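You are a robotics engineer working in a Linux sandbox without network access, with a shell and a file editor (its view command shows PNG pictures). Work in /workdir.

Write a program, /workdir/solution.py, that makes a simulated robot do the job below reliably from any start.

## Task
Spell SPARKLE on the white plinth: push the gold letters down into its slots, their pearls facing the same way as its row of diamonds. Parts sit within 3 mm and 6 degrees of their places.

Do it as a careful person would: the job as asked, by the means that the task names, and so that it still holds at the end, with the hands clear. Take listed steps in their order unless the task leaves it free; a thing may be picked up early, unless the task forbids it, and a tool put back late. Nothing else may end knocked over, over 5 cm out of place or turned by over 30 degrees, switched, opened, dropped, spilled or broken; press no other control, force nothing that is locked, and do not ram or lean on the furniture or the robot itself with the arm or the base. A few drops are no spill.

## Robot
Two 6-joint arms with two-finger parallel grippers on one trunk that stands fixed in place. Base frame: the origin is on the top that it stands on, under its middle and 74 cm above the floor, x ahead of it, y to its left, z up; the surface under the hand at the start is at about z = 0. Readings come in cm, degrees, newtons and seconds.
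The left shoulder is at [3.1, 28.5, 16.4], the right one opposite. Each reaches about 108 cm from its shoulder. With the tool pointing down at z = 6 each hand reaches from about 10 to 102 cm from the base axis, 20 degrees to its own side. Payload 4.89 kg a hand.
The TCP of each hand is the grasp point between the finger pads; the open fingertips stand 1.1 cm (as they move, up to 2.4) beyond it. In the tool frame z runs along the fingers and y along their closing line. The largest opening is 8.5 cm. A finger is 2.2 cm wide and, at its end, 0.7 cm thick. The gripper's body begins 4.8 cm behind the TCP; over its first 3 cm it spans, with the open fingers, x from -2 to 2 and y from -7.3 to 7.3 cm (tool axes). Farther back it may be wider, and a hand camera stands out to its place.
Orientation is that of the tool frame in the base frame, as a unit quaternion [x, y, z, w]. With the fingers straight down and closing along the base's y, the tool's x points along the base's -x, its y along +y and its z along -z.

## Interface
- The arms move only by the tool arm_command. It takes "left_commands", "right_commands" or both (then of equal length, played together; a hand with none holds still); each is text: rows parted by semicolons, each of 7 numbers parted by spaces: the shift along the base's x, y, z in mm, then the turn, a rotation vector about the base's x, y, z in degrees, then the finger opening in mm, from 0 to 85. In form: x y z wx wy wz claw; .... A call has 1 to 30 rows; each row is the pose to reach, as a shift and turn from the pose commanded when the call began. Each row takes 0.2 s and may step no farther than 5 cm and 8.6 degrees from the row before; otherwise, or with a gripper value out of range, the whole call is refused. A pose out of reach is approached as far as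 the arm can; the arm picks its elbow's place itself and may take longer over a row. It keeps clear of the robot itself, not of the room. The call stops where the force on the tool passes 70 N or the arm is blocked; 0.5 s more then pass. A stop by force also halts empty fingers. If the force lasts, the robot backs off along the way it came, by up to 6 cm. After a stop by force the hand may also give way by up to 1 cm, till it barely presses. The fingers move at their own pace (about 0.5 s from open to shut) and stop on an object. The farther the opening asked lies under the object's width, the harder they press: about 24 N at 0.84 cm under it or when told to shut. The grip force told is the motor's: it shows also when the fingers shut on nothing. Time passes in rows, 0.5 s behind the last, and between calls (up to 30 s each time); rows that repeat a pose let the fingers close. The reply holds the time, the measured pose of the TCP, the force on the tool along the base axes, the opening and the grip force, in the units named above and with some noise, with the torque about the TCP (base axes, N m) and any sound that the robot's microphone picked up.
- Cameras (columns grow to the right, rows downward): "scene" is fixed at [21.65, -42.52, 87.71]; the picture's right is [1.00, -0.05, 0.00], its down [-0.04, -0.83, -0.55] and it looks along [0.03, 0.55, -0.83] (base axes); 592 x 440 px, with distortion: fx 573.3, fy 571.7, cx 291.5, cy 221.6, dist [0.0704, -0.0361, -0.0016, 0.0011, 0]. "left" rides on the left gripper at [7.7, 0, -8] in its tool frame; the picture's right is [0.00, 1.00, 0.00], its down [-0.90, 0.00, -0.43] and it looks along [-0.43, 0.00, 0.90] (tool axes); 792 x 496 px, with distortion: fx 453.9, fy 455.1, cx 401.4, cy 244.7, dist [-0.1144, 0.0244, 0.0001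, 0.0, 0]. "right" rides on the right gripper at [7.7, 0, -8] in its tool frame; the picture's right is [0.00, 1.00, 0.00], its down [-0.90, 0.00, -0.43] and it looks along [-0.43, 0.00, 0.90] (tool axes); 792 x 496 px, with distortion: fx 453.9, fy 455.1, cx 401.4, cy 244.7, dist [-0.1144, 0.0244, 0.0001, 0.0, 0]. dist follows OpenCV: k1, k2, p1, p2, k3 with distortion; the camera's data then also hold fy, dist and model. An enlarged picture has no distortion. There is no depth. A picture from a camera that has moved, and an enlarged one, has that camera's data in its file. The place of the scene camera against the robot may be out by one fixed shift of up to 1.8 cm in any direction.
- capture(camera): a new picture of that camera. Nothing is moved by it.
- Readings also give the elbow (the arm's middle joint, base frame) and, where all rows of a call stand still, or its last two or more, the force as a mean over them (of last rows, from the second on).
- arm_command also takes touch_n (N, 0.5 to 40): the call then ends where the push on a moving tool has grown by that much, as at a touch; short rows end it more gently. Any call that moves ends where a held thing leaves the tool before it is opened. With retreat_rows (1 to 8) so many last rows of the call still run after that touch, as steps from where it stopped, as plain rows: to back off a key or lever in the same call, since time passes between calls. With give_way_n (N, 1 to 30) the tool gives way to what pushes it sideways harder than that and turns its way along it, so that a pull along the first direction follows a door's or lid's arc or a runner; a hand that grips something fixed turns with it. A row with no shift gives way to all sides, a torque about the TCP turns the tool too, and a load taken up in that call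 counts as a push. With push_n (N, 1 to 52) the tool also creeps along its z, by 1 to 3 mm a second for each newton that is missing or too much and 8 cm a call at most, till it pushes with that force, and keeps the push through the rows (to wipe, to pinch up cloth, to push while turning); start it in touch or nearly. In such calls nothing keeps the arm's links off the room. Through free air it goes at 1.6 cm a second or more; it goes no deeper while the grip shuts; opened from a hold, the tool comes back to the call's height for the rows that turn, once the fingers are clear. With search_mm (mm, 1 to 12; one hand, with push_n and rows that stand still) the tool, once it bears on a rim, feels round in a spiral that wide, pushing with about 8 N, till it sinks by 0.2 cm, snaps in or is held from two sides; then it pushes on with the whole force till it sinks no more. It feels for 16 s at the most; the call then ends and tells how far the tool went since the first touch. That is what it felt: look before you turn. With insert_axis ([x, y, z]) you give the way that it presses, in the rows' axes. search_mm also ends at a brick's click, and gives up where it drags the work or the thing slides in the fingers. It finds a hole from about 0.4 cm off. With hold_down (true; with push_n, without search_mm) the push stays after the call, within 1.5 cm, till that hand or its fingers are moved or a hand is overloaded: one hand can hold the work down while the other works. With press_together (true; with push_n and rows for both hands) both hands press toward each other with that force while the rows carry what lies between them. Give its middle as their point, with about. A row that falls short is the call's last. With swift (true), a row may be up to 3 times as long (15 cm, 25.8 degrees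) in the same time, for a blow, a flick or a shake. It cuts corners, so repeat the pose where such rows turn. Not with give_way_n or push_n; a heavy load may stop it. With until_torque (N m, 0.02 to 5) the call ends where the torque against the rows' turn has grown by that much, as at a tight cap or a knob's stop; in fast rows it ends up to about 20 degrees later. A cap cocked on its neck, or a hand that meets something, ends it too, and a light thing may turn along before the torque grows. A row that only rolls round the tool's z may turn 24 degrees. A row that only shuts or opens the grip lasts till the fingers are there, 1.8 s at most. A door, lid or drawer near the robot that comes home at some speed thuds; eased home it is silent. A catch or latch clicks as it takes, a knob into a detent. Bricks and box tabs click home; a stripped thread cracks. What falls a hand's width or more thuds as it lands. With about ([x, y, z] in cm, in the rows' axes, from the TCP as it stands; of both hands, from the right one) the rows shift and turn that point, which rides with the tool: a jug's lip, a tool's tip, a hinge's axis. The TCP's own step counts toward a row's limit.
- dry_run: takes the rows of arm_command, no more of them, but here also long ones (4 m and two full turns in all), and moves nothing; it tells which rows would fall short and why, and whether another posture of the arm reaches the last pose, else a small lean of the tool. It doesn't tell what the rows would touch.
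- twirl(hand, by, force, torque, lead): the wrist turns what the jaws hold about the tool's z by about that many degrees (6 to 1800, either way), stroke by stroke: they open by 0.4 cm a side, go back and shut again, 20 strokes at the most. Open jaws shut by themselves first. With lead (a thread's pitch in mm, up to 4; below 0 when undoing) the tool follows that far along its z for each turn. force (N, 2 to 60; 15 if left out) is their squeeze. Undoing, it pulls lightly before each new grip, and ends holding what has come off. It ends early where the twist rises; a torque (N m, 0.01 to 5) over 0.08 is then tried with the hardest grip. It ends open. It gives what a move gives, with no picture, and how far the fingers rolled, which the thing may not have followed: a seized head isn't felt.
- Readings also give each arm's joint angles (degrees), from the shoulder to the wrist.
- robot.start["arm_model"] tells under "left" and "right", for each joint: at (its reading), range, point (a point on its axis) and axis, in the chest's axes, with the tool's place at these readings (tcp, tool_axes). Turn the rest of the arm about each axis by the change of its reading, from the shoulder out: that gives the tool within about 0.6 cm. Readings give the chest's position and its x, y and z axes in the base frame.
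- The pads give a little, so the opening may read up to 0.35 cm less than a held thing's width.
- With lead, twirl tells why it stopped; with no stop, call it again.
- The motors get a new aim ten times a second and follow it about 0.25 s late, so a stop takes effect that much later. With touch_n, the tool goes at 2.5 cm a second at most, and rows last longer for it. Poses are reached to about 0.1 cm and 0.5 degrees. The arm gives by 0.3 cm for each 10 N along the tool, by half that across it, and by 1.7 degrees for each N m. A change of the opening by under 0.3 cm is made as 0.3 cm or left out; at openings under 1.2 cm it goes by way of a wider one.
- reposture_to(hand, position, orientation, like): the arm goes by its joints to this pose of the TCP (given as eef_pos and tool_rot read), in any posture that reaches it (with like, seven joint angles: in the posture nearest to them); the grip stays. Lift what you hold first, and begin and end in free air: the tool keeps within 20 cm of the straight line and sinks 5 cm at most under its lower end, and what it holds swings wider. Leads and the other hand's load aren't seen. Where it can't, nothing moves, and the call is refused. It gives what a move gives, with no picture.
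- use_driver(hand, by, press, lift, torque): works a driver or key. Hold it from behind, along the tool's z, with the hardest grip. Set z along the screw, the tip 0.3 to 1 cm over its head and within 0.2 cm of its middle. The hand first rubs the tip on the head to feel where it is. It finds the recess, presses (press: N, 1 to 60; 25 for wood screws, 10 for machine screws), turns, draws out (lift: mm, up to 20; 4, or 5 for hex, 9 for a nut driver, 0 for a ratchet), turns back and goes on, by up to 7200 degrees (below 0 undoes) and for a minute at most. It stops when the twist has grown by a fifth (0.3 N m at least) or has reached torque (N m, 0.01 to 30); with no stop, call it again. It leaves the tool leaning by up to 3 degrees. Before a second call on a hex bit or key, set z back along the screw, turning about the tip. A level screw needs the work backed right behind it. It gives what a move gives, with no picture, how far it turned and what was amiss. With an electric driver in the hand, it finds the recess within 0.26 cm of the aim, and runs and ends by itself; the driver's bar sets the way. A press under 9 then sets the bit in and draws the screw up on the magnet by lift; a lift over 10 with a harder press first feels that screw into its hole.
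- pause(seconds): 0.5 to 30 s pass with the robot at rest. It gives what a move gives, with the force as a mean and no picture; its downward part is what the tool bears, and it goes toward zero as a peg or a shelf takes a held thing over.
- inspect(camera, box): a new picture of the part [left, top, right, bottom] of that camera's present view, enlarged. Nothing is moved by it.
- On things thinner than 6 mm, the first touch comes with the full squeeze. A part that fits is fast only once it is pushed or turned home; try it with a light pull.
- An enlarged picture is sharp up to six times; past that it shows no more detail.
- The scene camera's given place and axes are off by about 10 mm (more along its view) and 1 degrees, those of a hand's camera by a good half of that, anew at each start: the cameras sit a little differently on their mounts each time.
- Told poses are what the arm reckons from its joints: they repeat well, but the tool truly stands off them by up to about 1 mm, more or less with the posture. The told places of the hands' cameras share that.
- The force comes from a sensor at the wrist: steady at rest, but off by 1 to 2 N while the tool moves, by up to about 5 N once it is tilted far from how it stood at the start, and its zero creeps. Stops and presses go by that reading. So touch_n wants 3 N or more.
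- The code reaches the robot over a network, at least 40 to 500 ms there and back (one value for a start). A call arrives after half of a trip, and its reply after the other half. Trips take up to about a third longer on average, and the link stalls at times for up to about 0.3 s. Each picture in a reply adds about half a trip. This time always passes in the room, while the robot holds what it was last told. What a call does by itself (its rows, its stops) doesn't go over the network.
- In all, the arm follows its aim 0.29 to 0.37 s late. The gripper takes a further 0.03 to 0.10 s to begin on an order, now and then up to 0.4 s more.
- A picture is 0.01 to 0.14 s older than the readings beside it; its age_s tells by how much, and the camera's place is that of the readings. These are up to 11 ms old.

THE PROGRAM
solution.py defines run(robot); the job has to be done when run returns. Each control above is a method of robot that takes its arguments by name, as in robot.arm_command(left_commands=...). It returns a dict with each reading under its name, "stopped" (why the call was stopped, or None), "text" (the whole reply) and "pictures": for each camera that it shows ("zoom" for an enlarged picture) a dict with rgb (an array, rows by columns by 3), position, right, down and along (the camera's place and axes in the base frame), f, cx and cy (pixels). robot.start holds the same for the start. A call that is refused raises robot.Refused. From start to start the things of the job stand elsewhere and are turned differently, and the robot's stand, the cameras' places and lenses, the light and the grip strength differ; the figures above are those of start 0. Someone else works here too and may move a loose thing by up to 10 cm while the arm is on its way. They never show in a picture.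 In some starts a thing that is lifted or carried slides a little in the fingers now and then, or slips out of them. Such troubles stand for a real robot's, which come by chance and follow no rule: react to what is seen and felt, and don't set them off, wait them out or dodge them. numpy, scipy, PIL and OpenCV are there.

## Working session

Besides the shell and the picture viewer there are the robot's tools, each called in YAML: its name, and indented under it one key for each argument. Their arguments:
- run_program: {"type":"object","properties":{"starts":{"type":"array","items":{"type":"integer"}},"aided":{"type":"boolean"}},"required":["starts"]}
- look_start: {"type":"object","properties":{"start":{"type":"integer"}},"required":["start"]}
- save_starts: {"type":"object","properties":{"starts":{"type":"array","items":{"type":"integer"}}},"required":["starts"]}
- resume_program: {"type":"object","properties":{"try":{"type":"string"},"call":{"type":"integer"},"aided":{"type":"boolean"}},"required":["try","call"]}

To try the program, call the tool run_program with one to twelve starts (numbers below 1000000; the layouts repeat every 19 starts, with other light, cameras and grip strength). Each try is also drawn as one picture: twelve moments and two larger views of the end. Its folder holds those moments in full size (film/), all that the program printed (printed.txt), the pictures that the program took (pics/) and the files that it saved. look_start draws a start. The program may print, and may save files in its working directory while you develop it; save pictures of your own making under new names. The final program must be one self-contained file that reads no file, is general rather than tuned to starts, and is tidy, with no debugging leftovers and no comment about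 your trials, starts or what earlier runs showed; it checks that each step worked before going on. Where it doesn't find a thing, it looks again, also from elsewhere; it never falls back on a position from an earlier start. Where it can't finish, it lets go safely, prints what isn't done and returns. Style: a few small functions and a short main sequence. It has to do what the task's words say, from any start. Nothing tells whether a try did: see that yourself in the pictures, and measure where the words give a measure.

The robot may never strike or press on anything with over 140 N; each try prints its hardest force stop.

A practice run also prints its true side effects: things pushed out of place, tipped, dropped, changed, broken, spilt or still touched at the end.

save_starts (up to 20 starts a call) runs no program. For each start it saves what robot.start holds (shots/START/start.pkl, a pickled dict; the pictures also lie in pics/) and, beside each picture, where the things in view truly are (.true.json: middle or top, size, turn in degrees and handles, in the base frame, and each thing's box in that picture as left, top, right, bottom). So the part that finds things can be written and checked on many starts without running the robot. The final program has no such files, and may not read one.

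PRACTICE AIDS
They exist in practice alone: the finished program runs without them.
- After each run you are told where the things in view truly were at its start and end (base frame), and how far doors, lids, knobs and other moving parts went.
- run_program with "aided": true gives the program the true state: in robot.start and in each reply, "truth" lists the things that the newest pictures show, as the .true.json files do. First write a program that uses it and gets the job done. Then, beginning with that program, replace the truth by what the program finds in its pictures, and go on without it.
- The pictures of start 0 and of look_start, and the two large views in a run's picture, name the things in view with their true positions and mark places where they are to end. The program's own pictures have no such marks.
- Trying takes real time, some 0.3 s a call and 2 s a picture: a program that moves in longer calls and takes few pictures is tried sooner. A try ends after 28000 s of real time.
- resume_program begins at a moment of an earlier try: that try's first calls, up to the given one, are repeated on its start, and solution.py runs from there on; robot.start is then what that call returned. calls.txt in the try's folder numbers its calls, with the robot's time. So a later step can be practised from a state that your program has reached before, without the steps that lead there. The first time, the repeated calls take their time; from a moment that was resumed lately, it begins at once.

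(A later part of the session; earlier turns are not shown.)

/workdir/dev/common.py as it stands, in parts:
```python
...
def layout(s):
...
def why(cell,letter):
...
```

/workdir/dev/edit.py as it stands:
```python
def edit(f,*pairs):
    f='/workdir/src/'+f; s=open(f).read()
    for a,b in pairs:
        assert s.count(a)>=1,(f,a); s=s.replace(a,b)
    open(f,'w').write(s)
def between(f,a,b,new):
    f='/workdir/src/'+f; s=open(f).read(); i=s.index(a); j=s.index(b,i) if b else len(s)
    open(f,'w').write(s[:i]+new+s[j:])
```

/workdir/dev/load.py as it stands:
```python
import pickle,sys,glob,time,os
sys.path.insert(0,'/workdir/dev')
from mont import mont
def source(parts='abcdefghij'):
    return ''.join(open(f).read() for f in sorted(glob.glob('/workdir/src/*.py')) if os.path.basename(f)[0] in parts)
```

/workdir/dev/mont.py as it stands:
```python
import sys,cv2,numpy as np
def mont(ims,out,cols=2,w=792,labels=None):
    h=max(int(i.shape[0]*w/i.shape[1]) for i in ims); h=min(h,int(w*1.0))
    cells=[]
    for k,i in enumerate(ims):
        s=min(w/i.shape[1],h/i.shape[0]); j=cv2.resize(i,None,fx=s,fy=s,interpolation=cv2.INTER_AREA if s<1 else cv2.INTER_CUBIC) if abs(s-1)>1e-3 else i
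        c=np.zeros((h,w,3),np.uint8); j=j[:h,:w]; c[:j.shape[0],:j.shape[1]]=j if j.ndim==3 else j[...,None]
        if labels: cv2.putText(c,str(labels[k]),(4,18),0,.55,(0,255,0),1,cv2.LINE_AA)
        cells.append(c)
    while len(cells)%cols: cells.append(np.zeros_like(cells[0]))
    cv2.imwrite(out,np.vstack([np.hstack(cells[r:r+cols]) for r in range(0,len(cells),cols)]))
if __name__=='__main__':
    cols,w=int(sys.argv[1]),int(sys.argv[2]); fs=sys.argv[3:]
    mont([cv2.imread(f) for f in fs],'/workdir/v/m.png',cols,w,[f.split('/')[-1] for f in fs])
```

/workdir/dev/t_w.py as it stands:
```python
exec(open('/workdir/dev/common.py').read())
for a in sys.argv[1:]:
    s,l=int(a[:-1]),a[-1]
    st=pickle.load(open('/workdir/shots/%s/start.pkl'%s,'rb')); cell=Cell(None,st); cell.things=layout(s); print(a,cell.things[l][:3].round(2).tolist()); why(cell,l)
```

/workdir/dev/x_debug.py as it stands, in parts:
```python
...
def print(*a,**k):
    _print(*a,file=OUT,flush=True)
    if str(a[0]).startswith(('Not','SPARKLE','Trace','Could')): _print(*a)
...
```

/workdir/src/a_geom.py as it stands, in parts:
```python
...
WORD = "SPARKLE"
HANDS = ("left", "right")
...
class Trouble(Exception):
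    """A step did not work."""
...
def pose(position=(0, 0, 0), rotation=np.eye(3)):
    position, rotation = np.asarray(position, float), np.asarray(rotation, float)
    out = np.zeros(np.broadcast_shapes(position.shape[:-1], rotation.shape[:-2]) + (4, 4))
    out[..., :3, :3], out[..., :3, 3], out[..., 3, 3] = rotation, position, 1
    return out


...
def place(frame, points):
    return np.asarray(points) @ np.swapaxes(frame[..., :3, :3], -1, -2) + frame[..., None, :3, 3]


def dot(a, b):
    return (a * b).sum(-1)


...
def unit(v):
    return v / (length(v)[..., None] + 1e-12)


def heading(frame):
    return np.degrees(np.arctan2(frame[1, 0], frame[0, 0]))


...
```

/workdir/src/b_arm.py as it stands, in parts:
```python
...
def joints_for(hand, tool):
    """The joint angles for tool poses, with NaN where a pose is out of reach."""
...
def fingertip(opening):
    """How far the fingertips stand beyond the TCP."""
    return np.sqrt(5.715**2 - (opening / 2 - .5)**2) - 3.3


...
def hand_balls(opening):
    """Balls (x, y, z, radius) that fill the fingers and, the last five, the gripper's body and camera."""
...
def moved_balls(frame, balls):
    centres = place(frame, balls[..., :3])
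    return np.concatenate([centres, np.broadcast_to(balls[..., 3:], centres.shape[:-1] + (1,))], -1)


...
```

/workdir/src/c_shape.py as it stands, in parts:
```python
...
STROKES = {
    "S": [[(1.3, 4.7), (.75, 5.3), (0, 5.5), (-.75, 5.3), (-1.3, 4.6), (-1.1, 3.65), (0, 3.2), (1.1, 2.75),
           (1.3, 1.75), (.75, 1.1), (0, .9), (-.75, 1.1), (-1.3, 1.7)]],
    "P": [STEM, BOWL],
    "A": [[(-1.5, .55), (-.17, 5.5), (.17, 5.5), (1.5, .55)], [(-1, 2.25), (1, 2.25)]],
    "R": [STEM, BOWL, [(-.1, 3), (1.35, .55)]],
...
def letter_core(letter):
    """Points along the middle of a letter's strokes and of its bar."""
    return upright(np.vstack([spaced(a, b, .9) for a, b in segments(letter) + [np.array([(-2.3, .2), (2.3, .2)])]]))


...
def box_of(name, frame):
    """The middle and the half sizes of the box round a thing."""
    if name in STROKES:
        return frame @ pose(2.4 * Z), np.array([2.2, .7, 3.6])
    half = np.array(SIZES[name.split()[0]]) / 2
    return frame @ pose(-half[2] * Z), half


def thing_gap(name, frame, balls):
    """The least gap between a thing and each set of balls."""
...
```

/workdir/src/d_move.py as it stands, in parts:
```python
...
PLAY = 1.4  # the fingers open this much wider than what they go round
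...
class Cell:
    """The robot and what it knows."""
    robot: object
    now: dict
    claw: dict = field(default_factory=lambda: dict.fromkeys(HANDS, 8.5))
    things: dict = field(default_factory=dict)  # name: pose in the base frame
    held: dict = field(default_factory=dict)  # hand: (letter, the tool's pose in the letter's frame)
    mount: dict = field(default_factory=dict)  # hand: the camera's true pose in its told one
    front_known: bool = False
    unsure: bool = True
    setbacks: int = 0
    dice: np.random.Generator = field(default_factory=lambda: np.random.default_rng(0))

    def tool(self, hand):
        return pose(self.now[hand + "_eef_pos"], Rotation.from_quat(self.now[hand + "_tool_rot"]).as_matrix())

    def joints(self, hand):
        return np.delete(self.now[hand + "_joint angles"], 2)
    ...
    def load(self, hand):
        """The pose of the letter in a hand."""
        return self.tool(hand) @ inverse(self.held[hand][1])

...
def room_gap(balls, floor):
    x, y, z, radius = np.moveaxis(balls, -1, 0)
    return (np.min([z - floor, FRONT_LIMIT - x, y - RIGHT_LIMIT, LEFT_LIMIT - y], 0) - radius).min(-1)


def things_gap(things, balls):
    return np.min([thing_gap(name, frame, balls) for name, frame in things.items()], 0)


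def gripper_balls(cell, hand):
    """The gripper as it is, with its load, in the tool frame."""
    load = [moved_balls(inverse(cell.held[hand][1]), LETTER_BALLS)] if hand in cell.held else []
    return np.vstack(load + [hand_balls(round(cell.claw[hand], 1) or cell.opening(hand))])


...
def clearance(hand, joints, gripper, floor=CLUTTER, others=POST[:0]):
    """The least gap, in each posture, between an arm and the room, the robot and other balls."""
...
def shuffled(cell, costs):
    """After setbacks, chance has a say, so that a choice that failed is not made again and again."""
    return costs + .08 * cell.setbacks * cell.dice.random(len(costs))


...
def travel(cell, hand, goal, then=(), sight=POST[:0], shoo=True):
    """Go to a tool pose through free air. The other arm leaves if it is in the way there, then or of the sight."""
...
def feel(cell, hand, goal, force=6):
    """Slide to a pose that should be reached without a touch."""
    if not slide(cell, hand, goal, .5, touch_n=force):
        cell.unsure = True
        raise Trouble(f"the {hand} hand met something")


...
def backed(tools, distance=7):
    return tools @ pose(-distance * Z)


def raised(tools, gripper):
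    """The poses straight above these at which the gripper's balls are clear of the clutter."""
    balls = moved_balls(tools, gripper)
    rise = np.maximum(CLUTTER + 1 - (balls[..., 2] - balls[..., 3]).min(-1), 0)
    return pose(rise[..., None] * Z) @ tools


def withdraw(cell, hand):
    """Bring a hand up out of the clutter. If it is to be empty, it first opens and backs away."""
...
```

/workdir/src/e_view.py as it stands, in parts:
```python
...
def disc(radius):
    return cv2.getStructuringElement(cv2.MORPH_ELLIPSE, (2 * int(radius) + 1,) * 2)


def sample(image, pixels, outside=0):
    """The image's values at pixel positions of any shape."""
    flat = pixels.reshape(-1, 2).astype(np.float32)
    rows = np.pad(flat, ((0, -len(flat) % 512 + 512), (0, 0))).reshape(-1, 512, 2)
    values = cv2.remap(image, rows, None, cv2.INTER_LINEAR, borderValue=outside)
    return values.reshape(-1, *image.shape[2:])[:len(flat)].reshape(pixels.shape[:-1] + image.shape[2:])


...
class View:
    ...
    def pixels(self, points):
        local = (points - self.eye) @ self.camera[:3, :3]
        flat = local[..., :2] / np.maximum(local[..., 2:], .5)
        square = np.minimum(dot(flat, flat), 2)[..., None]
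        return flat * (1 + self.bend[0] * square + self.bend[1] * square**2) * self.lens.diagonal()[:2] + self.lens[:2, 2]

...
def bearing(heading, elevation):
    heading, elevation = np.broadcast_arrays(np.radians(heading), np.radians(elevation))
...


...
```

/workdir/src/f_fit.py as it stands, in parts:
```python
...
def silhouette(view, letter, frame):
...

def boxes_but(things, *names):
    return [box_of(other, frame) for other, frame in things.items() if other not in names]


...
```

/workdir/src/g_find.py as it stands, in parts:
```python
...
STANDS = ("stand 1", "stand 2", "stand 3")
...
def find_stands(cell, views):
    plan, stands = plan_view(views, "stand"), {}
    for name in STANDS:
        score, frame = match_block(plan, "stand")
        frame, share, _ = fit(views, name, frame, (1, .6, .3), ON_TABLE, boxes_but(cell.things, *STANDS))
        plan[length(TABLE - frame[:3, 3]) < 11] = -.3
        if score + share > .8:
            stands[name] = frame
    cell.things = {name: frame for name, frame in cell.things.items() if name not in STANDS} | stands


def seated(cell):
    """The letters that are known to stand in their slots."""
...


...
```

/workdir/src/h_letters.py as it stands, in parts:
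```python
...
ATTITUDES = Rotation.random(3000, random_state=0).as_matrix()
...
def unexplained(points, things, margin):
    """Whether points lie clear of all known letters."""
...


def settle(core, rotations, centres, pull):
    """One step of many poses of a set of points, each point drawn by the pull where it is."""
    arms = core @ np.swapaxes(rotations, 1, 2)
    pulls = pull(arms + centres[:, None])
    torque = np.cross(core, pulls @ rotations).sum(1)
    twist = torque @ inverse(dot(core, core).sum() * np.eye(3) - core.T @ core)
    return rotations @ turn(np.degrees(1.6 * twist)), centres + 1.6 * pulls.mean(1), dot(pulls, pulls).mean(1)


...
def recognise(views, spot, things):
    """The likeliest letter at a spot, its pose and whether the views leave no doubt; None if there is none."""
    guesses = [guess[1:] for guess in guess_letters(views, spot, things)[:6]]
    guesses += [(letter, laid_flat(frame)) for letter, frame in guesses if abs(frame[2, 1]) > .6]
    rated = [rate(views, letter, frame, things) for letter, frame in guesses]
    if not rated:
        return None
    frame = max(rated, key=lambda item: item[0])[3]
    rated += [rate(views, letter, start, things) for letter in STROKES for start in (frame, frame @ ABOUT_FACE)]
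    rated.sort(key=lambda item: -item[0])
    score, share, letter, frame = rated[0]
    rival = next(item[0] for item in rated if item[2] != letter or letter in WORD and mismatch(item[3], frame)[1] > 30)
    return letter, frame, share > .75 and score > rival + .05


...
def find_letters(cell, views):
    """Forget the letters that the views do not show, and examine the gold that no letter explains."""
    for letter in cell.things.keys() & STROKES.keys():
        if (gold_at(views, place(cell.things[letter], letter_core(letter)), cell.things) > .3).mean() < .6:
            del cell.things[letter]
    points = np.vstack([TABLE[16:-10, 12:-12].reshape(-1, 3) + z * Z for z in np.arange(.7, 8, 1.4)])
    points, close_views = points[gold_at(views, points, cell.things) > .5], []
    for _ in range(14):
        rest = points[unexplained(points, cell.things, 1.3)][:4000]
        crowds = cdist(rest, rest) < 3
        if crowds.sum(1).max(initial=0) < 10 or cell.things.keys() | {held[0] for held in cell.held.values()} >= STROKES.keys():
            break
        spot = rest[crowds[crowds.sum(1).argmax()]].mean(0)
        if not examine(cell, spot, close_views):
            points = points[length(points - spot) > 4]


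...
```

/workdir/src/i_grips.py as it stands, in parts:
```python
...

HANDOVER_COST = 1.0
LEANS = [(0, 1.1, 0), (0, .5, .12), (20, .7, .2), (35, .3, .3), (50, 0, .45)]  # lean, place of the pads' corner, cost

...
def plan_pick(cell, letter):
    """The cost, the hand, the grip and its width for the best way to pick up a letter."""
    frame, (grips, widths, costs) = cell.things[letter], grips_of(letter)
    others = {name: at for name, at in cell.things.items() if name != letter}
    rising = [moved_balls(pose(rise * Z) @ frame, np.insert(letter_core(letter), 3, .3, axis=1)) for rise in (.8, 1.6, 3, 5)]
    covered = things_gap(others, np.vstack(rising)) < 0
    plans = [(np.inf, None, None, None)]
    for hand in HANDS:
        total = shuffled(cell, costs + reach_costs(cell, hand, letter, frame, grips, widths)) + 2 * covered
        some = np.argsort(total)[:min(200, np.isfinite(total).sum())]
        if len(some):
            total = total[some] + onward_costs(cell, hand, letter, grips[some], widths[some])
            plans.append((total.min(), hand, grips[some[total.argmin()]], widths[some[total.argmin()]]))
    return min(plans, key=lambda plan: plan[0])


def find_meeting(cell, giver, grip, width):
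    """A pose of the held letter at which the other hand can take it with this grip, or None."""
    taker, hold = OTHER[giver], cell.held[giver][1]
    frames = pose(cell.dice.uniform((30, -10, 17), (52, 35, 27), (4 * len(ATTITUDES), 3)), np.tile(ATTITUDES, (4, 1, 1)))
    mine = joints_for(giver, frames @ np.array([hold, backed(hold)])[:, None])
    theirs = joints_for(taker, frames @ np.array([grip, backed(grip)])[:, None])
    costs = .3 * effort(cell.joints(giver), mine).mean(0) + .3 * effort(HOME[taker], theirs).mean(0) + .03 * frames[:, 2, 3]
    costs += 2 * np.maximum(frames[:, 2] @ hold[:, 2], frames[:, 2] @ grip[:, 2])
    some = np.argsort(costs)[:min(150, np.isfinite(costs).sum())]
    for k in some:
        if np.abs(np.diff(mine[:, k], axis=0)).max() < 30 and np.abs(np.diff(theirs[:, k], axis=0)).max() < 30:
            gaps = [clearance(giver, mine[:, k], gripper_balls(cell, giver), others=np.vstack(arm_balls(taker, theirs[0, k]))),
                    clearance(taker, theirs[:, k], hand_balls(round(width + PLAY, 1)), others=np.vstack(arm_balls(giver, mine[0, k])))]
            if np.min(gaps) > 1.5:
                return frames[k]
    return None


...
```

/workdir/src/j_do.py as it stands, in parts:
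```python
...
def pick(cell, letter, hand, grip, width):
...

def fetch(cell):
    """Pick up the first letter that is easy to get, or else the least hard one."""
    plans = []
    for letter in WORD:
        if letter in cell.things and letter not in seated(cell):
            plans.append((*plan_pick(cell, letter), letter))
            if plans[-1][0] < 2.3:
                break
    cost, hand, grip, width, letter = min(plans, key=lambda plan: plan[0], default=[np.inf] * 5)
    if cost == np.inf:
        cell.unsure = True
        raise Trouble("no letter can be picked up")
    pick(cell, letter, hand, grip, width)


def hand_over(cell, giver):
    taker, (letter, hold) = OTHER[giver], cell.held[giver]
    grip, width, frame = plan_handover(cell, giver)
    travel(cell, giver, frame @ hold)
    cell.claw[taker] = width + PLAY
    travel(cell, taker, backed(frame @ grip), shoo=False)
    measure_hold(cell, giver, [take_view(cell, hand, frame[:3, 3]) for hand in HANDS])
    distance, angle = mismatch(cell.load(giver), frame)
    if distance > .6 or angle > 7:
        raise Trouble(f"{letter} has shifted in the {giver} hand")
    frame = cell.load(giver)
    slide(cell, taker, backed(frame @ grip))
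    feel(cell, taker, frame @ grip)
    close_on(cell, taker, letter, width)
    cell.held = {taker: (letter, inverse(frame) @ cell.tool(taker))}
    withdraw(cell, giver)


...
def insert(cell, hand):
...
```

```bash
cd /workdir/dev; python3 t_w.py 14A 7A 15A 2K; ls ../shots/14/pics ../shots/33/pics; cat t_rec2.py
```

```text
14A [[-0.86, -0.0, 0.52, 20.26], [0.52, -0.0, 0.86, 42.14], [0.0, 1.0, 0.0, 0.7]]
A left table 115 things 40 ik 0
A right table 115 things 40 ik 32
    [ 3.4 -3.9 -2.4 60.4 47.4 26.8  7.9] [ 74.  50.  82. 166.  99.  12.] [ 0.3   0.49 -0.82] 2.0 0.75 [ True  True  True]
    [ 3.4 -3.9 -2.4 61.6 47.4 26.8  7.9] [  74.   50.   82.  166.   99. -168.] [ 0.3   0.49 -0.82] 2.0 0.75 [ True  True  True]
    [ 3.2 -4.7 -2.1 61.6 48.7 26.7  7.9] [ 74.  52.  80. 165.  98.  12.] [ 0.3   0.49 -0.82] 4.4 0.56 [ True  True  True]
    [ 3.2 -4.7 -2.1 62.8 48.7 26.7  7.9] [  74.   52.   80.  165.   98. -168.] [ 0.3   0.49 -0.82] 4.4 0.56 [ True  True  True]
    [ 3.  -4.8 -2.1 61.6 48.7 26.8  7.9] [ 74.  52.  80. 165.  98.  12.] [ 0.3   0.49 -0.82] 4.4 0.36 [ True  True  True]
    [ 3.  -4.8 -2.1 62.8 48.7 26.8  7.9] [  74.   52.   80.  165.   98. -168.] [ 0.3   0.49 -0.82] 4.4 0.36 [ True  True  True]
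7A [[-0.67, 0.0, -0.74, 21.48], [-0.74, -0.0, 0.67, 48.69], [0.0, 1.0, 0.0, 0.7]]
A left table 115 things 22 ik 4
    [ 5.  23.3 64.5  4.9  7.6  6.4  7.5] [-62.  -8. 150. 109. 102. 162.] [-0.44 -0.36 -0.82] 7.2 1.42 [ True  True  True]
    [ 4.8 23.7 64.6  4.9  7.5  6.3  7.5] [-62.  -7. 150. 110. 102. 162.] [-0.44 -0.36 -0.82] 7.2 1.22 [ True  True  True]
    [ 4.8 23.7 64.6  2.2  7.5  6.1  7.5] [-62.  -7. 150. 110. 102. -18.] [-0.44 -0.36 -0.82] 7.2 1.22 [ True  True  True]
    [ 5.  23.3 64.5  2.1  7.6  6.1  7.5] [-62.  -8. 150. 109. 102. -18.] [-0.44 -0.36 -0.82] 7.2 1.42 [ True  True  True]
A right table 115 things 22 ik 14
    [-3.4 -7.7 -7.1 69.4 56.2 26.9  6.3] [  79.   65.   61.  172.  114. -159.] [ 0.51  0.57 -0.64] 7.2 1.4 [ True  True  True]
    [ 3.7 -7.8 -7.7 72.  59.1 26.3  6.5] [ 79.  64.  52. 145. 111.  34.] [ 0.44  0.36 -0.82] 7.2 1.42 [ True  True  True]
    [ 3.7 -7.8 -7.7 72.9 59.1 26.3  6.5] [  79.   64.   52.  145.  111. -146.] [ 0.44  0.36 -0.82] 7.2 1.42 [ True  True  True]
    [-3.6 -7.8 -7.1 69.4 56.2 26.9  6.3] [  79.   66.   61.  172.  114. -159.] [ 0.51  0.57 -0.64] 7.2 1.2 [ True  True  True]
    [ 3.5 -7.7 -7.9 72.  59.1 26.3  6.5] [ 79.  64.  52. 145. 111.  34.] [ 0.44  0.36 -0.82] 7.2 1.22 [ True  True  True]
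    [ 3.5 -7.7 -7.9 72.9 59.1 26.3  6.5] [  79.   64.   52.  145.  111. -146.] [ 0.44  0.36 -0.82] 7.2 1.22 [ True  True  True]
15A [[0.89, 0.0, -0.45, 19.19], [-0.45, 0.0, -0.89, 40.04], [0.0, 1.0, 0.0, 0.7]]
A left table 115 things 83 ik 17
    [ 4.8 14.6 57.3  2.2  4.1  3.7  7. ] [-12. -14. 155. 110. 107. 155.] [-0.54  0.18 -0.82] 7.2 1.22 [ True  True  True]
    [ 5.  14.5 57.3  2.2  4.2  3.8  7. ] [-12. -14. 155. 109. 107. 155.] [-0.54  0.18 -0.82] 7.2 1.42 [ True  True  True]
    [ 4.8 15.3 57.2  2.1  4.1  3.6  6.8] [ -7. -13. 155. 112. 109. 151.] [-0.51  0.26 -0.82] 7.2 1.05 [ True  True  True]
    [ 5.  15.3 57.2  2.1  4.2  3.7  6.8] [ -7. -14. 155. 111. 109. 151.] [-0.51  0.26 -0.82] 7.2 1.25 [ True  True  True]
    [ 4.8 15.9 57.2  2.   4.2  3.7  6.7] [ -3. -12. 155. 113. 110. 149.] [-0.48  0.31 -0.82] 7.2 1.13 [ True  True  True]
    [ 5.  15.9 57.2  2.   4.3  3.8  6.7] [ -3. -13. 155. 112. 110. 149.] [-0.48  0.31 -0.82] 7.2 1.33 [ True  True  True]
A right table 115 things 83 ik 71
    [ 1.6  1.9  3.3 60.2 51.5 25.8 12.9] [ 58.  53.  73. 120.  40.  82.] [-0.68  0.35 -0.64] 7.2 1.4 [ True  True  True]
    [ 1.6  1.7  3.4 60.8 53.9 25.7 12.8] [ 58.  55.  67. 109.  41.  73.] [-0.72  0.27 -0.64] 7.2 1.48 [ True  True  True]
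    [ 5.   0.   3.  60.5 50.6 25.9 11.9] [ 61.  50.  75. 128.  55. -85.] [-0.48  0.31 -0.82] 7.2 1.33 [ True  True  True]
    [ 5.   0.   2.5 60.5 50.6 25.9 11.9] [ 61.  50.  75. 128.  55.  95.] [-0.48  0.31 -0.82] 7.2 1.33 [ True  True  True]
    [ 4.8  0.   3.  60.6 50.6 25.9 11.9] [ 61.  50.  75. 128.  55. -85.] [-0.48  0.31 -0.82] 7.2 1.13 [ True  True  True]
    [ 4.8  0.   2.5 60.6 50.6 25.9 11.9] [ 61.  50.  75. 128.  55.  95.] [-0.48  0.31 -0.82] 7.2 1.13 [ True  True  True]
2K [[0.85, 0.02, -0.53, 17.47], [0.53, -0.03, 0.85, 47.47], [0.0, -1.0, -0.03, 0.7]]
K left table 146 things 106 ik 15
    [ 4.8 21.1 63.8  2.9  5.1  4.4  7. ] [-62. -11. 154. 112. 108. 150.] [-0.49 -0.29 -0.82] 7.2 1.12 [ True  True  True]
    [ 5.  20.8 63.7  2.9  5.2  4.5  7. ] [-62. -11. 153. 111. 108. 150.] [-0.49 -0.29 -0.82] 7.2 1.32 [ True  True  True]
    [ 1.6 35.  72.6  2.3 11.8  5.3  7.9] [-90.   4. 144.  97.  99.  -9.] [-0.15 -0.77 -0.62] 0.9 0.88 [ True  True  True]
    [ 1.6 35.5 72.6  2.8 12.3  5.7  7.9] [-90.   5. 143.  97.  98.  -9.] [-0.15 -0.77 -0.62] 0.9 0.89 [ True  True  True]
    [ 1.6 28.3 64.6  3.1 10.9  8.3  6. ] [-56.   4. 145. 103. 110. -21.] [-0.67 -0.37 -0.64] 7.2 1.47 [ True  True  True]
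    [ 1.4 35.8 72.6  2.8 12.2  5.8  7.9] [-90.   5. 144.  98.  98.  -9.] [-0.15 -0.77 -0.62] 0.9 0.69 [ True  True  True]
K right table 146 things 106 ik 51
    [-0.2 -2.9 -2.  70.4 57.1 26.4 12.3] [ 67.  64.  59. 153.  51. 132.] [-0.43  0.61 -0.67] 3.6 1.08 [ True  True  True]
    [ 0.  -2.9 -1.9 70.4 57.1 26.4 12.3] [ 67.  64.  59. 153.  51. 132.] [-0.43  0.61 -0.67] 3.6 1.28 [ True  True  True]
    [ 5.2 -3.   0.1 67.9 54.6 26.2 11.3] [ 66.  56.  65. 141.  63. -51.] [-0.29  0.46 -0.84] 2.0 0.75 [ True  True  True]
    [ 5.2 -3.   0.1 67.9 54.6 26.2 11.3] [ 66.  56.  65. 141.  63. 129.] [-0.29  0.46 -0.84] 2.0 0.75 [ True  True  True]
    [ 5.  -3.4 -1.3 68.8 55.5 26.2 11.3] [ 67.  57.  63. 140.  64. -50.] [-0.29  0.46 -0.84] 4.4 0.56 [ True  True  True]
    [ 5.  -3.4 -1.3 68.9 55.5 26.2 11.3] [ 67.  57.  63. 140.  64. 130.] [-0.29  0.46 -0.84] 4.4 0.56 [ True  True  True]
../shots/14/pics:
000_left.json
000_left.png
000_left.true.json
000_right.json
000_right.png
000_right.true.json
000_scene.json
000_scene.png
000_scene.true.json

../shots/33/pics:
000_left.json
000_left.png
000_left.true.json
000_right.json
000_right.png
000_right.true.json
000_scene.json
000_scene.png
000_scene.true.json
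exec(open('/workdir/dev/common.py').read())
def truth_at(L,call):
    for e in L:
        if e[0]=='view' and e[1]>=call: return e[5]
def check(letter,frame,tr):
    c=box_of(letter,frame)[0][:3,3]; t=tr.get(letter)
    if not t: return 9,9,9
    tilt=np.degrees(np.arccos(np.clip(frame[2,2],-1,1))); dy=(heading(frame)-t['yaw']+180)%360-180
    return length(c-t['centre']),tilt-t['tilt'],dy
if __name__=='__main__':
  for r in sys.argv[1:]:
    L=loadlog(r); close=[]; ns=0
    for i,e in enumerate(L):
        if e[0]=='state' and e[2]=='survey': close=[]; ns+=1
        if e[0]=='view' and 'examine' in e[2]: close.append(mkview(e[3]))
        if e[0]=='state' and e[2]=='examine':
            spot=e[4][0]; c=mkcell(e[3]); more=[]
            if spot[0]<3: continue
            for x in L[i+1:]:
                if x[0]=='state': break
                more.append(mkview(x[3])); tr=x[5]
            if not more: tr=[x for x in L[:i] if x[0]=='view'][-1][5]
            around = spot + 3.5 * np.vstack([np.eye(3), -X, -Y])
            for k in range(len(more)+1):
                near=[v for v in close+more[:k] if length(v.eye-spot)<43 and v.sees(around).sum()>3][-4:]
                if len(near)>2:
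                    t0=time.time(); f=recognise(near,spot,c.things)
                    if f is None: print(r,e[1],spot.round(1),None); break
                    d=check(f[0],f[1],tr); sh=fit(near,f[0],f[1],(.1,),FREE,boxes_but(c.things)).share
                    print(r,e[1],spot.round(1),len(near),f[0],f[2],'share %.2f err %.2f %.0f %.0f'%(sh,*d),'%.1fs'%(time.time()-t0),'<<<<' if f[2] and (d[0]>.25 or abs(d[1])>3) else '',flush=True)
                    if f[2]: break
```

View /workdir/shots/14/pics/000_scene.png

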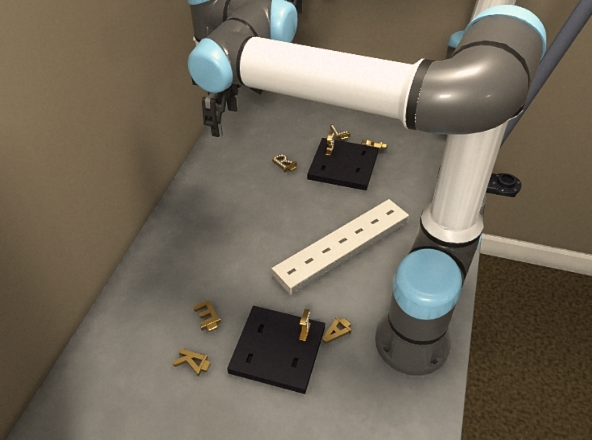

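```bash
cd /workdir/dev; cat > /tmp/e.py <<'EOF'
import sys; sys.path.insert(0,'/workdir/dev')
from edit import *
edit('h_letters.py',
('''def settle(''','''def fresh_gold(views, points, things):
    """Whether points lie clear of the known letters and show as gold beside them in two views or more."""
    count = 0
    for view in views:
        known = sum((silhouette(view, name, things[name]) for name in things.keys() & STROKES.keys()), 0 * view.free)
        count += sample(view.gold * (cv2.dilate(known, disc(3)) == 0), view.pixels(points)) > .5
    return (count > 1) & unexplained(points, things, 1.3)


def settle('''),
("rest = points[unexplained(points, cell.things, 1.3)][:4000]","rest = points[fresh_gold(views, points, cell.things)][:4000]"),
("""    return letter, frame, share > .75 and score > rival + .05""",
"""    alone = unexplained(place(frame, letter_core(letter)), {name: things[name] for name in things if name != letter}, .2)
    return (letter, frame, share > .75 and score > rival + .05) if alone.mean() > .7 else None"""))
EOF
python3 /tmp/e.py
cat > /tmp/t.py <<'EOF'
exec(open('/workdir/dev/common.py').read())
st=pickle.load(open('/workdir/shots/14/start.pkl','rb')); cell=Cell(None,st); cell.things=layout(14)
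for n,f in cell.things.items(): print(n,box_of(n,f)[0][:3,3].round(1),round(heading(f)))
cell.things={n:f for n,f in cell.things.items() if len(n)>1 or n in 'AT'}
print(plan_pick(cell,'A')); why(cell,'A')
for d in [(0,3),(0,5),(0,-3),(0,-5),(-2,0),(-2,3),(-2,-3),(0,8),(0,-8),(1,-10)]:
    c=Cell(None,st); c.things=dict(cell.things); c.things['A']=pose((*d,0))@c.things['A']; print(d,plan_pick(c,'A')[:2])
EOF
python3 /tmp/t.py
```

```text
Traceback (most recent call last):
  File "/tmp/t.py", line 1, in <module>
    exec(open('/workdir/dev/common.py').read())
    ~~~~^^^^^^^^^^^^^^^^^^^^^^^^^^^^^^^^^^^^^^^
  File "<string>", line 1, in <module>
ModuleNotFoundError: No module named 'load'
```

```bash
cd /workdir/dev; cat load.py; export PYTHONPATH=/workdir/dev; python3 /tmp/t.py
```

```text
import pickle,sys,glob,time,os
sys.path.insert(0,'/workdir/dev')
from mont import mont
def source(parts='abcdefghij'):
    return ''.join(open(f).read() for f in sorted(glob.glob('/workdir/src/*.py')) if os.path.basename(f)[0] in parts)Traceback (most recent call last):
  File "/tmp/t.py", line 1, in <module>
    exec(open('/workdir/dev/common.py').read())
    ~~~~^^^^^^^^^^^^^^^^^^^^^^^^^^^^^^^^^^^^^^^
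  File "<string>", line 1, in <module>
  File "/workdir/dev/load.py", line 3, in <module>
    from mont import mont
  File "/workdir/dev/mont.py", line 1, in <module>
    import sys,cv2,numpy as np
ModuleNotFoundError: No module named 'cv2'
```

```bash
cd /workdir/dev; echo $PYTHONPATH; cp /tmp/t.py t_x.py; python3 t_x.py
```

```text
plinth [25.6 21.1  1.4] -126
stand 0 [32.  -7.5  1. ] -90
stand 1 [32.  51.5  1. ] -90
S [ 36.5 -10.3   4.4] -90
A [21.5 44.2  0.7] 149
R [47.3 -3.7  0.6] -123
K [47.6 59.3  0.7] 88
L [ 36.1 -20.9   0.6] -146
E [48.8 48.4  0.7] 44
T [27.5 47.1  4.4] -90
(inf, None, None, None)
A left table 115 things 40 ik 0
A right table 115 things 40 ik 32
    [ 3.4 -3.9 -2.4 60.4 47.4 26.8  7.9] [ 74.  50.  82. 166.  99.  12.] [ 0.3   0.49 -0.82] 2.0 0.75 [ True  True  True]
    [ 3.4 -3.9 -2.4 61.6 47.4 26.8  7.9] [  74.   50.   82.  166.   99. -168.] [ 0.3   0.49 -0.82] 2.0 0.75 [ True  True  True]
    [ 3.2 -4.7 -2.1 61.6 48.7 26.7  7.9] [ 74.  52.  80. 165.  98.  12.] [ 0.3   0.49 -0.82] 4.4 0.56 [ True  True  True]
    [ 3.2 -4.7 -2.1 62.8 48.7 26.7  7.9] [  74.   52.   80.  165.   98. -168.] [ 0.3   0.49 -0.82] 4.4 0.56 [ True  True  True]
    [ 3.  -4.8 -2.1 61.6 48.7 26.8  7.9] [ 74.  52.  80. 165.  98.  12.] [ 0.3   0.49 -0.82] 4.4 0.36 [ True  True  True]
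    [ 3.  -4.8 -2.1 62.8 48.7 26.8  7.9] [  74.   52.   80.  165.   98. -168.] [ 0.3   0.49 -0.82] 4.4 0.36 [ True  True  True]
(0, 3) (inf, None)
(0, 5) (inf, None)
(0, -3) (inf, None)
(0, -5) (np.float64(4.285441344519203), 'left')
(-2, 0) (inf, None)
(-2, 3) (inf, None)
(-2, -3) (np.float64(4.365323638970591), 'left')
(0, 8) (inf, None)
(0, -8) (np.float64(3.392389779642696), 'left')
(1, -10) (np.float64(2.536022826371946), 'right')
```

```bash
cd /workdir/dev; cat > /tmp/e.py <<'EOF'
import sys; sys.path.insert(0,'/workdir/dev')
from edit import *
edit('i_grips.py',
('''def find_meeting(''','''def plan_shove(cell, hand, letter):
    """The cost, the hand and its first and last pose for the best way to push a letter into the open."""
    frame, fingers, others = cell.things[letter], hand_balls(PLAY), all_but(cell.things, letter)
    body, tools = place(frame, letter_core(letter)), pose(0 * X, np.tile(ATTITUDES[ATTITUDES[:, 2, 2] < -.6], (4, 1, 1)))
    middle, ways = body.mean(0), bearing(cell.dice.uniform(0, 360, len(tools)), 0)
    tools[:, :3, 3] = middle + ways * ((ways @ (body - middle).T).min(1)[:, None] - 3) - fingertip(PLAY) * tools[:, :3, 2]
    tools[:, 2, 3] += body[:, 2].min() - .3 - room_gap(moved_balls(tools, fingers), 0)
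    shifts = pose(np.array([0, 2, 4.5, 7, 9])[:, None, None] * ways)
    ends = backed(shifts[-1] @ tools)
    path = np.array([raised(tools, fingers), pose(3 * Z) @ tools, *(shifts @ tools), ends, raised(ends, fingers)])
    joints = joints_for(hand, path)
    gap = np.min([*thing_gap(letter, frame, moved_balls(path[:3], fingers)), *things_gap(others, moved_balls(path, fingers)),
                  *things_gap(others, moved_balls(shifts[1:], np.insert(body, 3, .3, axis=1)))], 0)
    costs = np.maximum(1.5 - gap, 0) - ways @ unit(OPEN_TABLE - middle) + np.abs(dot(ways, tools[:, :3, 1])) / 2
    some = np.flatnonzero((gap > .3) & (np.abs(np.diff(joints, axis=0)).max((0, 2)) < 45))
    for k in some[np.argsort(shuffled(cell, costs[some]))]:
        if clearance(hand, joints[:, k], fingers, -9).min() > 1:
            return costs[k], hand, path[2, k], path[6, k]
    return np.inf, hand, None, None


def find_meeting('''),
("HANDOVER_COST = 1.0\n","HANDOVER_COST, EASY, AWKWARD = 1.0, 2.3, 3.5\nOPEN_TABLE = np.array([42, 15, 0])\n"),
("    others = {name: at for name, at in cell.things.items() if name != letter}\n    rising","    rising"),
("covered = things_gap(others, ","covered = things_gap(all_but(cell.things, letter), "))
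edit('f_fit.py',('''def boxes_but(things, *names):
    return [box_of(other, frame) for other, frame in things.items() if other not in names]
''','''def all_but(things, *names):
    return {name: frame for name, frame in things.items() if name not in names}


def boxes_but(things, *names):
    return [box_of(name, frame) for name, frame in all_but(things, *names).items()]
'''))
edit('h_letters.py',("{name: things[name] for name in things if name != letter}","all_but(things, letter)"))
edit('g_find.py',("{name: frame for name, frame in cell.things.items() if name not in STANDS} | stands","all_but(cell.things, *STANDS) | stands"))
edit('d_move.py',("    front_known: bool = False\n","    shoved: list = field(default_factory=list)\n    front_known: bool = False\n"))
between('j_do.py','def fetch(','def hand_over(','''def shove(cell, letter, hand, start, end):
    cell.shoved.append(letter)
    cell.claw[hand] = PLAY
    travel(cell, hand, raised(start, gripper_balls(cell, hand)), then=[start, end])
    cell.unsure = True
    del cell.things[letter]
    feel(cell, hand, start)
    feel(cell, hand, end)
    withdraw(cell, hand)


def fetch(cell):
    """Pick up the first letter that is easy to get, or else the least hard one, or push that into the open."""
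    plans = []
    for letter in WORD:
        if letter in cell.things and letter not in seated(cell):
            plans.append((*plan_pick(cell, letter), letter))
            if plans[-1][0] < EASY:
                break
    for cost, hand, grip, width, letter in sorted(plans, key=lambda plan: plan[0]):
        if cost > AWKWARD and cell.shoved.count(letter) < (2 if cost < np.inf else 6):
            effort_, *push = min((plan_shove(cell, pusher, letter) for pusher in HANDS), key=lambda plan: plan[0])
            if effort_ < np.inf:
                return shove(cell, letter, *push)
        if cost < np.inf:
            return pick(cell, letter, hand, grip, width)
    cell.unsure = True
    raise Trouble("no letter can be picked up")


''')
edit('j_do.py',("effort_","strain"))
EOF
python3 /tmp/e.py
cat > t_x.py <<'EOF'
exec(open('/workdir/dev/common.py').read())
for s,l in [(14,'A'),(7,'A'),(15,'A'),(2,'K')]:
  st=pickle.load(open('/workdir/shots/%d/start.pkl'%s,'rb')); cell=Cell(None,st); cell.things=layout(s)
  cell.things={n:f for n,f in cell.things.items() if len(n)>1 or n in l+'T'}
  for it in range(3):
    c=plan_pick(cell,l); print(s,l,box_of(l,cell.things[l])[0][:3,3].round(1),'pick',c[0],c[1])
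    if c[0]<3.5: break
    t0=time.time(); P=[plan_shove(cell,h,l) for h in HANDS]
    for p in P:
        if p[2] is not None: print('   ',round(p[0],2),p[1],p[2][:3,3].round(1),p[3][:3,3].round(1),p[2][:3,2].round(2),'%.1fs'%(time.time()-t0))
    p=min(P,key=lambda p:p[0])
    if p[2] is None: break
    cell.things[l]=pose((p[3]-p[2])[:3,3]*7/9)@cell.things[l]
EOF
python3 t_x.py; python3 t_all.py 0 1 2 3 4 5 6 7 8 9 10 11 12 13 14 15 16 17 18 | grep -E "^[0-9]"
```

```text
14 A [21.5 44.2  0.7] pick inf None
7 A [19.7 50.3  0.7] pick 5.423336233233924 left
    0.31 left [20.2 57.   3.1] [20.  48.   3.1] [-0.14 -0.7  -0.7 ] 2.1s
7 A [19.6 43.3  0.7] pick inf None
15 A [18.1 37.9  0.7] pick 5.603390202010446 left
2 K [16.2 49.5  0.6] pick 2.9341127158981584 left
0: S 0.4 r 1.2/0  P 0.5 l 1.2/0  A 1.0 l 1.3/45  R 2.3 r 3.8/33  K 0.5 l 1.2/15  L 0.5 r 1.2/0  E ?  
1: S 0.4 r 1.2/0  P ?  A 2.2 l 4.4/55  R 1.5 r 4.4/nan  K 1.4 l 4.4/0  L 0.5 l 1.2/0  E 1.6 l 4.4/20  
2: S 1.4 l 4.4/0  P 1.4 l 4.4/0  A 1.3 l 4.4/0  R 2.0 r 3.8/0  K 2.9 l 7.2/35  L 1.5 r 4.4/0  E 0.4 l 1.2/0  
3: S 1.4 r 4.4/0  P 1.4 r 4.4/0  A 1.3 r 4.4/0  R 1.4 l 4.4/0  K 0.5 l 1.2/15  L 0.5 l 1.2/0  E 0.6 l 1.2/0  
4: S ?  P 0.4 l 1.2/0  A 0.5 l 1.2/15  R 1.5 r 4.4/2  K 0.4 l 1.2/0  L 1.9 l 2.6/0  E ?  
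5: S 0.4 r 1.2/0  P 0.5 l 1.2/0  A 2.3 l 2.0/0  R 0.4 r 1.2/0  K 1.5 l 4.4/0  L 1.8 l 4.4/0  E ?  
6: S 0.4 r 1.2/0  P 1.4 l 4.4/2  A 0.6 l 1.2/15  R ?  K 0.4 l 1.2/0  L 0.5 r 1.2/0  E 0.5 l 1.2/15  
7: S 0.4 r 1.2/0  P 1.4 r 4.4/0  A 5.4 l 7.2/35  R 1.4 l 4.4/0  K 1.4 l 4.4/2  L 0.5 r 1.2/0  E 0.4 l 1.2/0  
8: S 1.4 r 4.4/0  P 1.7 r 4.4/22  A 0.7 l 1.2/0  R 1.4 r 4.4/2  K 1.6 l 4.4/2  L 0.5 r 1.2/0  E 0.4 l 1.2/0  
9: S 1.5 l 4.4/0  P 1.4 l 4.4/0  A 0.7 l 1.2/0  R 1.5 r 4.4/0  K ?  L 0.5 r 1.2/0  E 0.4 l 1.2/0  
10: S 1.5 r 4.4/0  P ?  A 0.4 l 1.2/0  R 1.4 r 4.4/0  K 1.4 l 4.4/2  L 0.5 r 1.2/0  E 1.4 l 4.4/0  
11: S 0.4 r 1.2/0  P 0.4 r 1.2/0  A 1.7 l 4.4/33  R 1.4 r 4.4/0  K 0.5 l 1.2/0  L 1.5 r 4.4/0  E 1.4 l 4.4/2  
12: S 1.4 l 4.4/0  P ?  A 1.4 l 4.4/nan  R 1.4 r 4.4/0  K 0.4 l 1.2/0  L 0.5 r 1.2/0  E 1.9 l 4.4/33  
13: S 1.5 r 4.4/0  P 1.4 l 4.4/0  A 1.3 l 4.4/2  R ?  K 0.4 l 1.2/0  L 0.5 r 1.2/0  E 0.4 l 1.2/0  
14: S 0.4 r 1.2/0  P ?  A inf None   
15: S 1.3 r 1.2/30  P 1.9 l 4.4/0  A 5.6 l 7.2/35  R 0.4 r 1.2/0  K 1.4 l 4.4/0  L 0.5 r 1.2/0  E ?  
16: S 1.4 r 4.4/0  P ?  A 1.3 l 4.4/0  R 0.4 r 1.2/0  K 0.4 l 1.2/0  L 0.5 r 1.2/0  E 0.4 l 1.2/0  
17: S 0.4 r 1.2/0  P 0.5 r 1.2/15  A 3.8 l 1.2/30  R 0.4 r 1.2/0  K 0.5 l 1.2/0  L 1.6 l 4.4/2  E 0.5 l 1.2/15  
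18: S 1.5 l 4.4/2  P 0.5 r 1.2/0  A 0.8 l 1.2/15  R 0.4 r 1.2/0  K 1.7 l 4.4/20  L 1.6 l 4.4/2  E 0.4 l 1.2/0  /workdir/dev/t_all.py:9: RuntimeWarning: invalid value encountered in arccos
  cost,h,g,w=plan_pick(cell,l); print(l,'%.1f'%cost,h and h[0],'' if not h else '%.1f/%.0f'%(w,np.degrees(np.arccos(-(cell.things[l]@g)[2,2]))),end='  ')
```

```bash
cd /workdir/dev; cat > t_y.py <<'EOF'
exec(open('/workdir/dev/common.py').read())
for s,letter in [(14,'A'),(15,'A')]:
  st=pickle.load(open('/workdir/shots/%d/start.pkl'%s,'rb')); cell=Cell(None,st); cell.things=layout(s)
  cell.things={n:f for n,f in cell.things.items() if len(n)>1 or n in letter+'T'}
  for n,f in cell.things.items(): print(n,box_of(n,f)[0][:3,3].round(1),round(heading(f)))
  for hand in HANDS:
    frame, fingers, others = cell.things[letter], hand_balls(PLAY), all_but(cell.things, letter)
    body, tools = place(frame, letter_core(letter)), pose(0 * X, np.tile(ATTITUDES[ATTITUDES[:, 2, 2] < -.5], (12, 1, 1)))
    middle, ways = body.mean(0), bearing(cell.dice.uniform(0, 360, len(tools)), 0)
    tools[:, :3, 3] = middle + ways * ((ways @ (body - middle).T).min(1)[:, None] - 3) - fingertip(PLAY) * tools[:, :3, 2]
    tools[:, 2, 3] += body[:, 2].min() - .3 - room_gap(moved_balls(tools, fingers), 0)
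    shifts = pose(np.array([0, 2, 4.5, 7, 9])[:, None, None] * ways)
    ends = backed(shifts[-1] @ tools)
    path = np.array([raised(tools, fingers), pose(3 * Z) @ tools, *(shifts @ tools), ends, raised(ends, fingers)])
    joints = joints_for(hand, path)
    g1=thing_gap(letter, frame, moved_balls(path[:3], fingers)).min(0); g2=things_gap(others, moved_balls(path, fingers)).min(0); g3=things_gap(others, moved_balls(shifts[1:], np.insert(body, 3, .3, axis=1))).min(0)
    ik=np.isfinite(joints[...,0])
    print(s,hand,len(tools),(g1>.3).sum(),(g2>.3).sum(),(g3>.3).sum(),'ik',ik.sum(1),ik.all(0).sum())
    ok=(g1>.3)&(g2>.3)&(g3>.3); print(ok.sum(), np.histogram(np.degrees(np.arctan2(ways[ok,1],ways[ok,0])),12,(-180,180))[0]); print(ik[:,ok].sum(1)); ok&=ik.all(0); print(ok.sum())
    R=[]
    for k in np.flatnonzero(ok):
        c=clearance(hand, joints[:, k], fingers, -9); R.append((c.min(),c.round(1),ways[k].round(2),tools[k,:3,2].round(2)))
    for r in sorted(R,key=lambda r:-r[0])[:4]: print(*r[1:])
EOF
python3 t_y.py
```

```text
plinth [25.6 21.1  1.4] -126
stand 0 [32.  -7.5  1. ] -90
stand 1 [32.  51.5  1. ] -90
A [21.5 44.2  0.7] 149
T [27.5 47.1  4.4] -90
14 left 9288 7922 1623 4857 ik [5457 4747 3915 3893 3882 3890 3911 5504 5838] 3103
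765 [  1   2 114 106   0   0   0   0  23 326 180  13]
[235 158  96  65  36  17  14 158 221]
5
[5.6 4.8 3.6 3.6 3.6 2.9 2.6 5.2 5.2] [0.01 1.   0.  ] [-0.44  0.56 -0.7 ]
[ 3.4  3.9  4.4  3.1  1.6  0.4 -0.3  1.7  1.3] [ 0.04 -1.    0.  ] [-0.24 -0.49 -0.84]
[ 2.9  2.2  2.8  1.6  0.3 -1.4 -2.5  0.2  0.2] [-0.05 -1.    0.  ] [-0.22 -0.23 -0.95]
[-2.7 -1.2 -0.4 -0.1  0.5  1.6  2.6  5.5  5.3] [-0.11  0.99  0.  ] [-0.24 -0.49 -0.84]
14 right 9288 7968 1577 4996 ik [4645 4848 4922 4932 4937 4964 5021 4638 4525] 4047
794 [  1   1 119 119   0   0   0   0  11 336 199   8]
[562 574 579 586 586 572 559 528 515]
458
[3.4 2.9 2.6 2.2 1.5 0.9 0.5 2.2 2.2] [-0.2   0.98  0.  ] [-0.41  0.6  -0.69]
[3.5 3.1 2.7 2.4 1.5 0.8 0.3 2.  2. ] [-0.35  0.94  0.  ] [-0.41  0.6  -0.69]
[ 2.1  1.4  1.3  0.6 -0.2 -0.7 -1.2  0.1  0.4] [-0.17  0.98  0.  ] [-0.36  0.41 -0.84]
[ 1.9  1.4  1.4  0.6 -0.1 -0.5 -1.2  0.1  0.1] [-0.24  0.97  0.  ] [-0.39  0.37 -0.85]
plinth [20.4 27.9  1.4] -9
stand 1 [27.  51.5  1. ] -90
stand 0 [27.  -7.5  1. ] -90
A [18.1 37.9  0.7] -27
T [22.5 47.1  4.4] -90
15 left 9288 7901 2086 2869 ik [5150 4373 3433 3390 3382 3375 3356 5403 5826] 2523
998 [ 62   0   0   0   0 255 158   0   0  25 211 287]
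[393 309 200 194 191 181 168 369 403]
111
[ 7.   2.9 -0.1 -0.1 -0.1 -0.1 -0.5  3.6  5.6] [-0.99 -0.12  0.  ] [-0.83  0.19 -0.52]
[ 7.   2.9 -0.1 -0.1 -0.1 -0.1 -0.6  3.6  5.6] [-0.99 -0.11  0.  ] [-0.83  0.19 -0.52]
[ 7.3  6.9  3.9  3.9  3.3  1.  -0.7  4.7  3.7] [-1.   -0.05  0.  ] [-0.69  0.06 -0.72]
[ 6.9  4.1  1.1  1.1  1.1  0.9 -0.9  5.1  5.4] [-1. -0.  0.] [-0.77  0.28 -0.58]
15 right 9288 7936 2184 3015 ik [5844 6132 6208 6247 6248 6268 6265 5679 5526] 5049
1047 [ 59   0   0   0   0 260 153   0   0  22 245 308]
[921 943 947 944 924 915 906 825 797]
767
[3.3 3.6 2.4 2.4 2.4 1.7 0.7 3.9 3.8] [-0.45  0.89  0.  ] [-0.76  0.08 -0.65]
[4.3 4.2 1.4 1.4 1.4 1.4 0.4 4.8 4.5] [-0.99 -0.1   0.  ] [-0.84  0.11 -0.54]
[4.4 4.3 1.8 1.8 1.8 1.8 0.2 3.7 3.5] [-1.   -0.08  0.  ] [-0.78  0.08 -0.61]
[4.3 4.2 2.4 2.4 2.4 1.7 0.2 3.  2.8] [-1.   -0.07  0.  ] [-0.75  0.03 -0.66]
```

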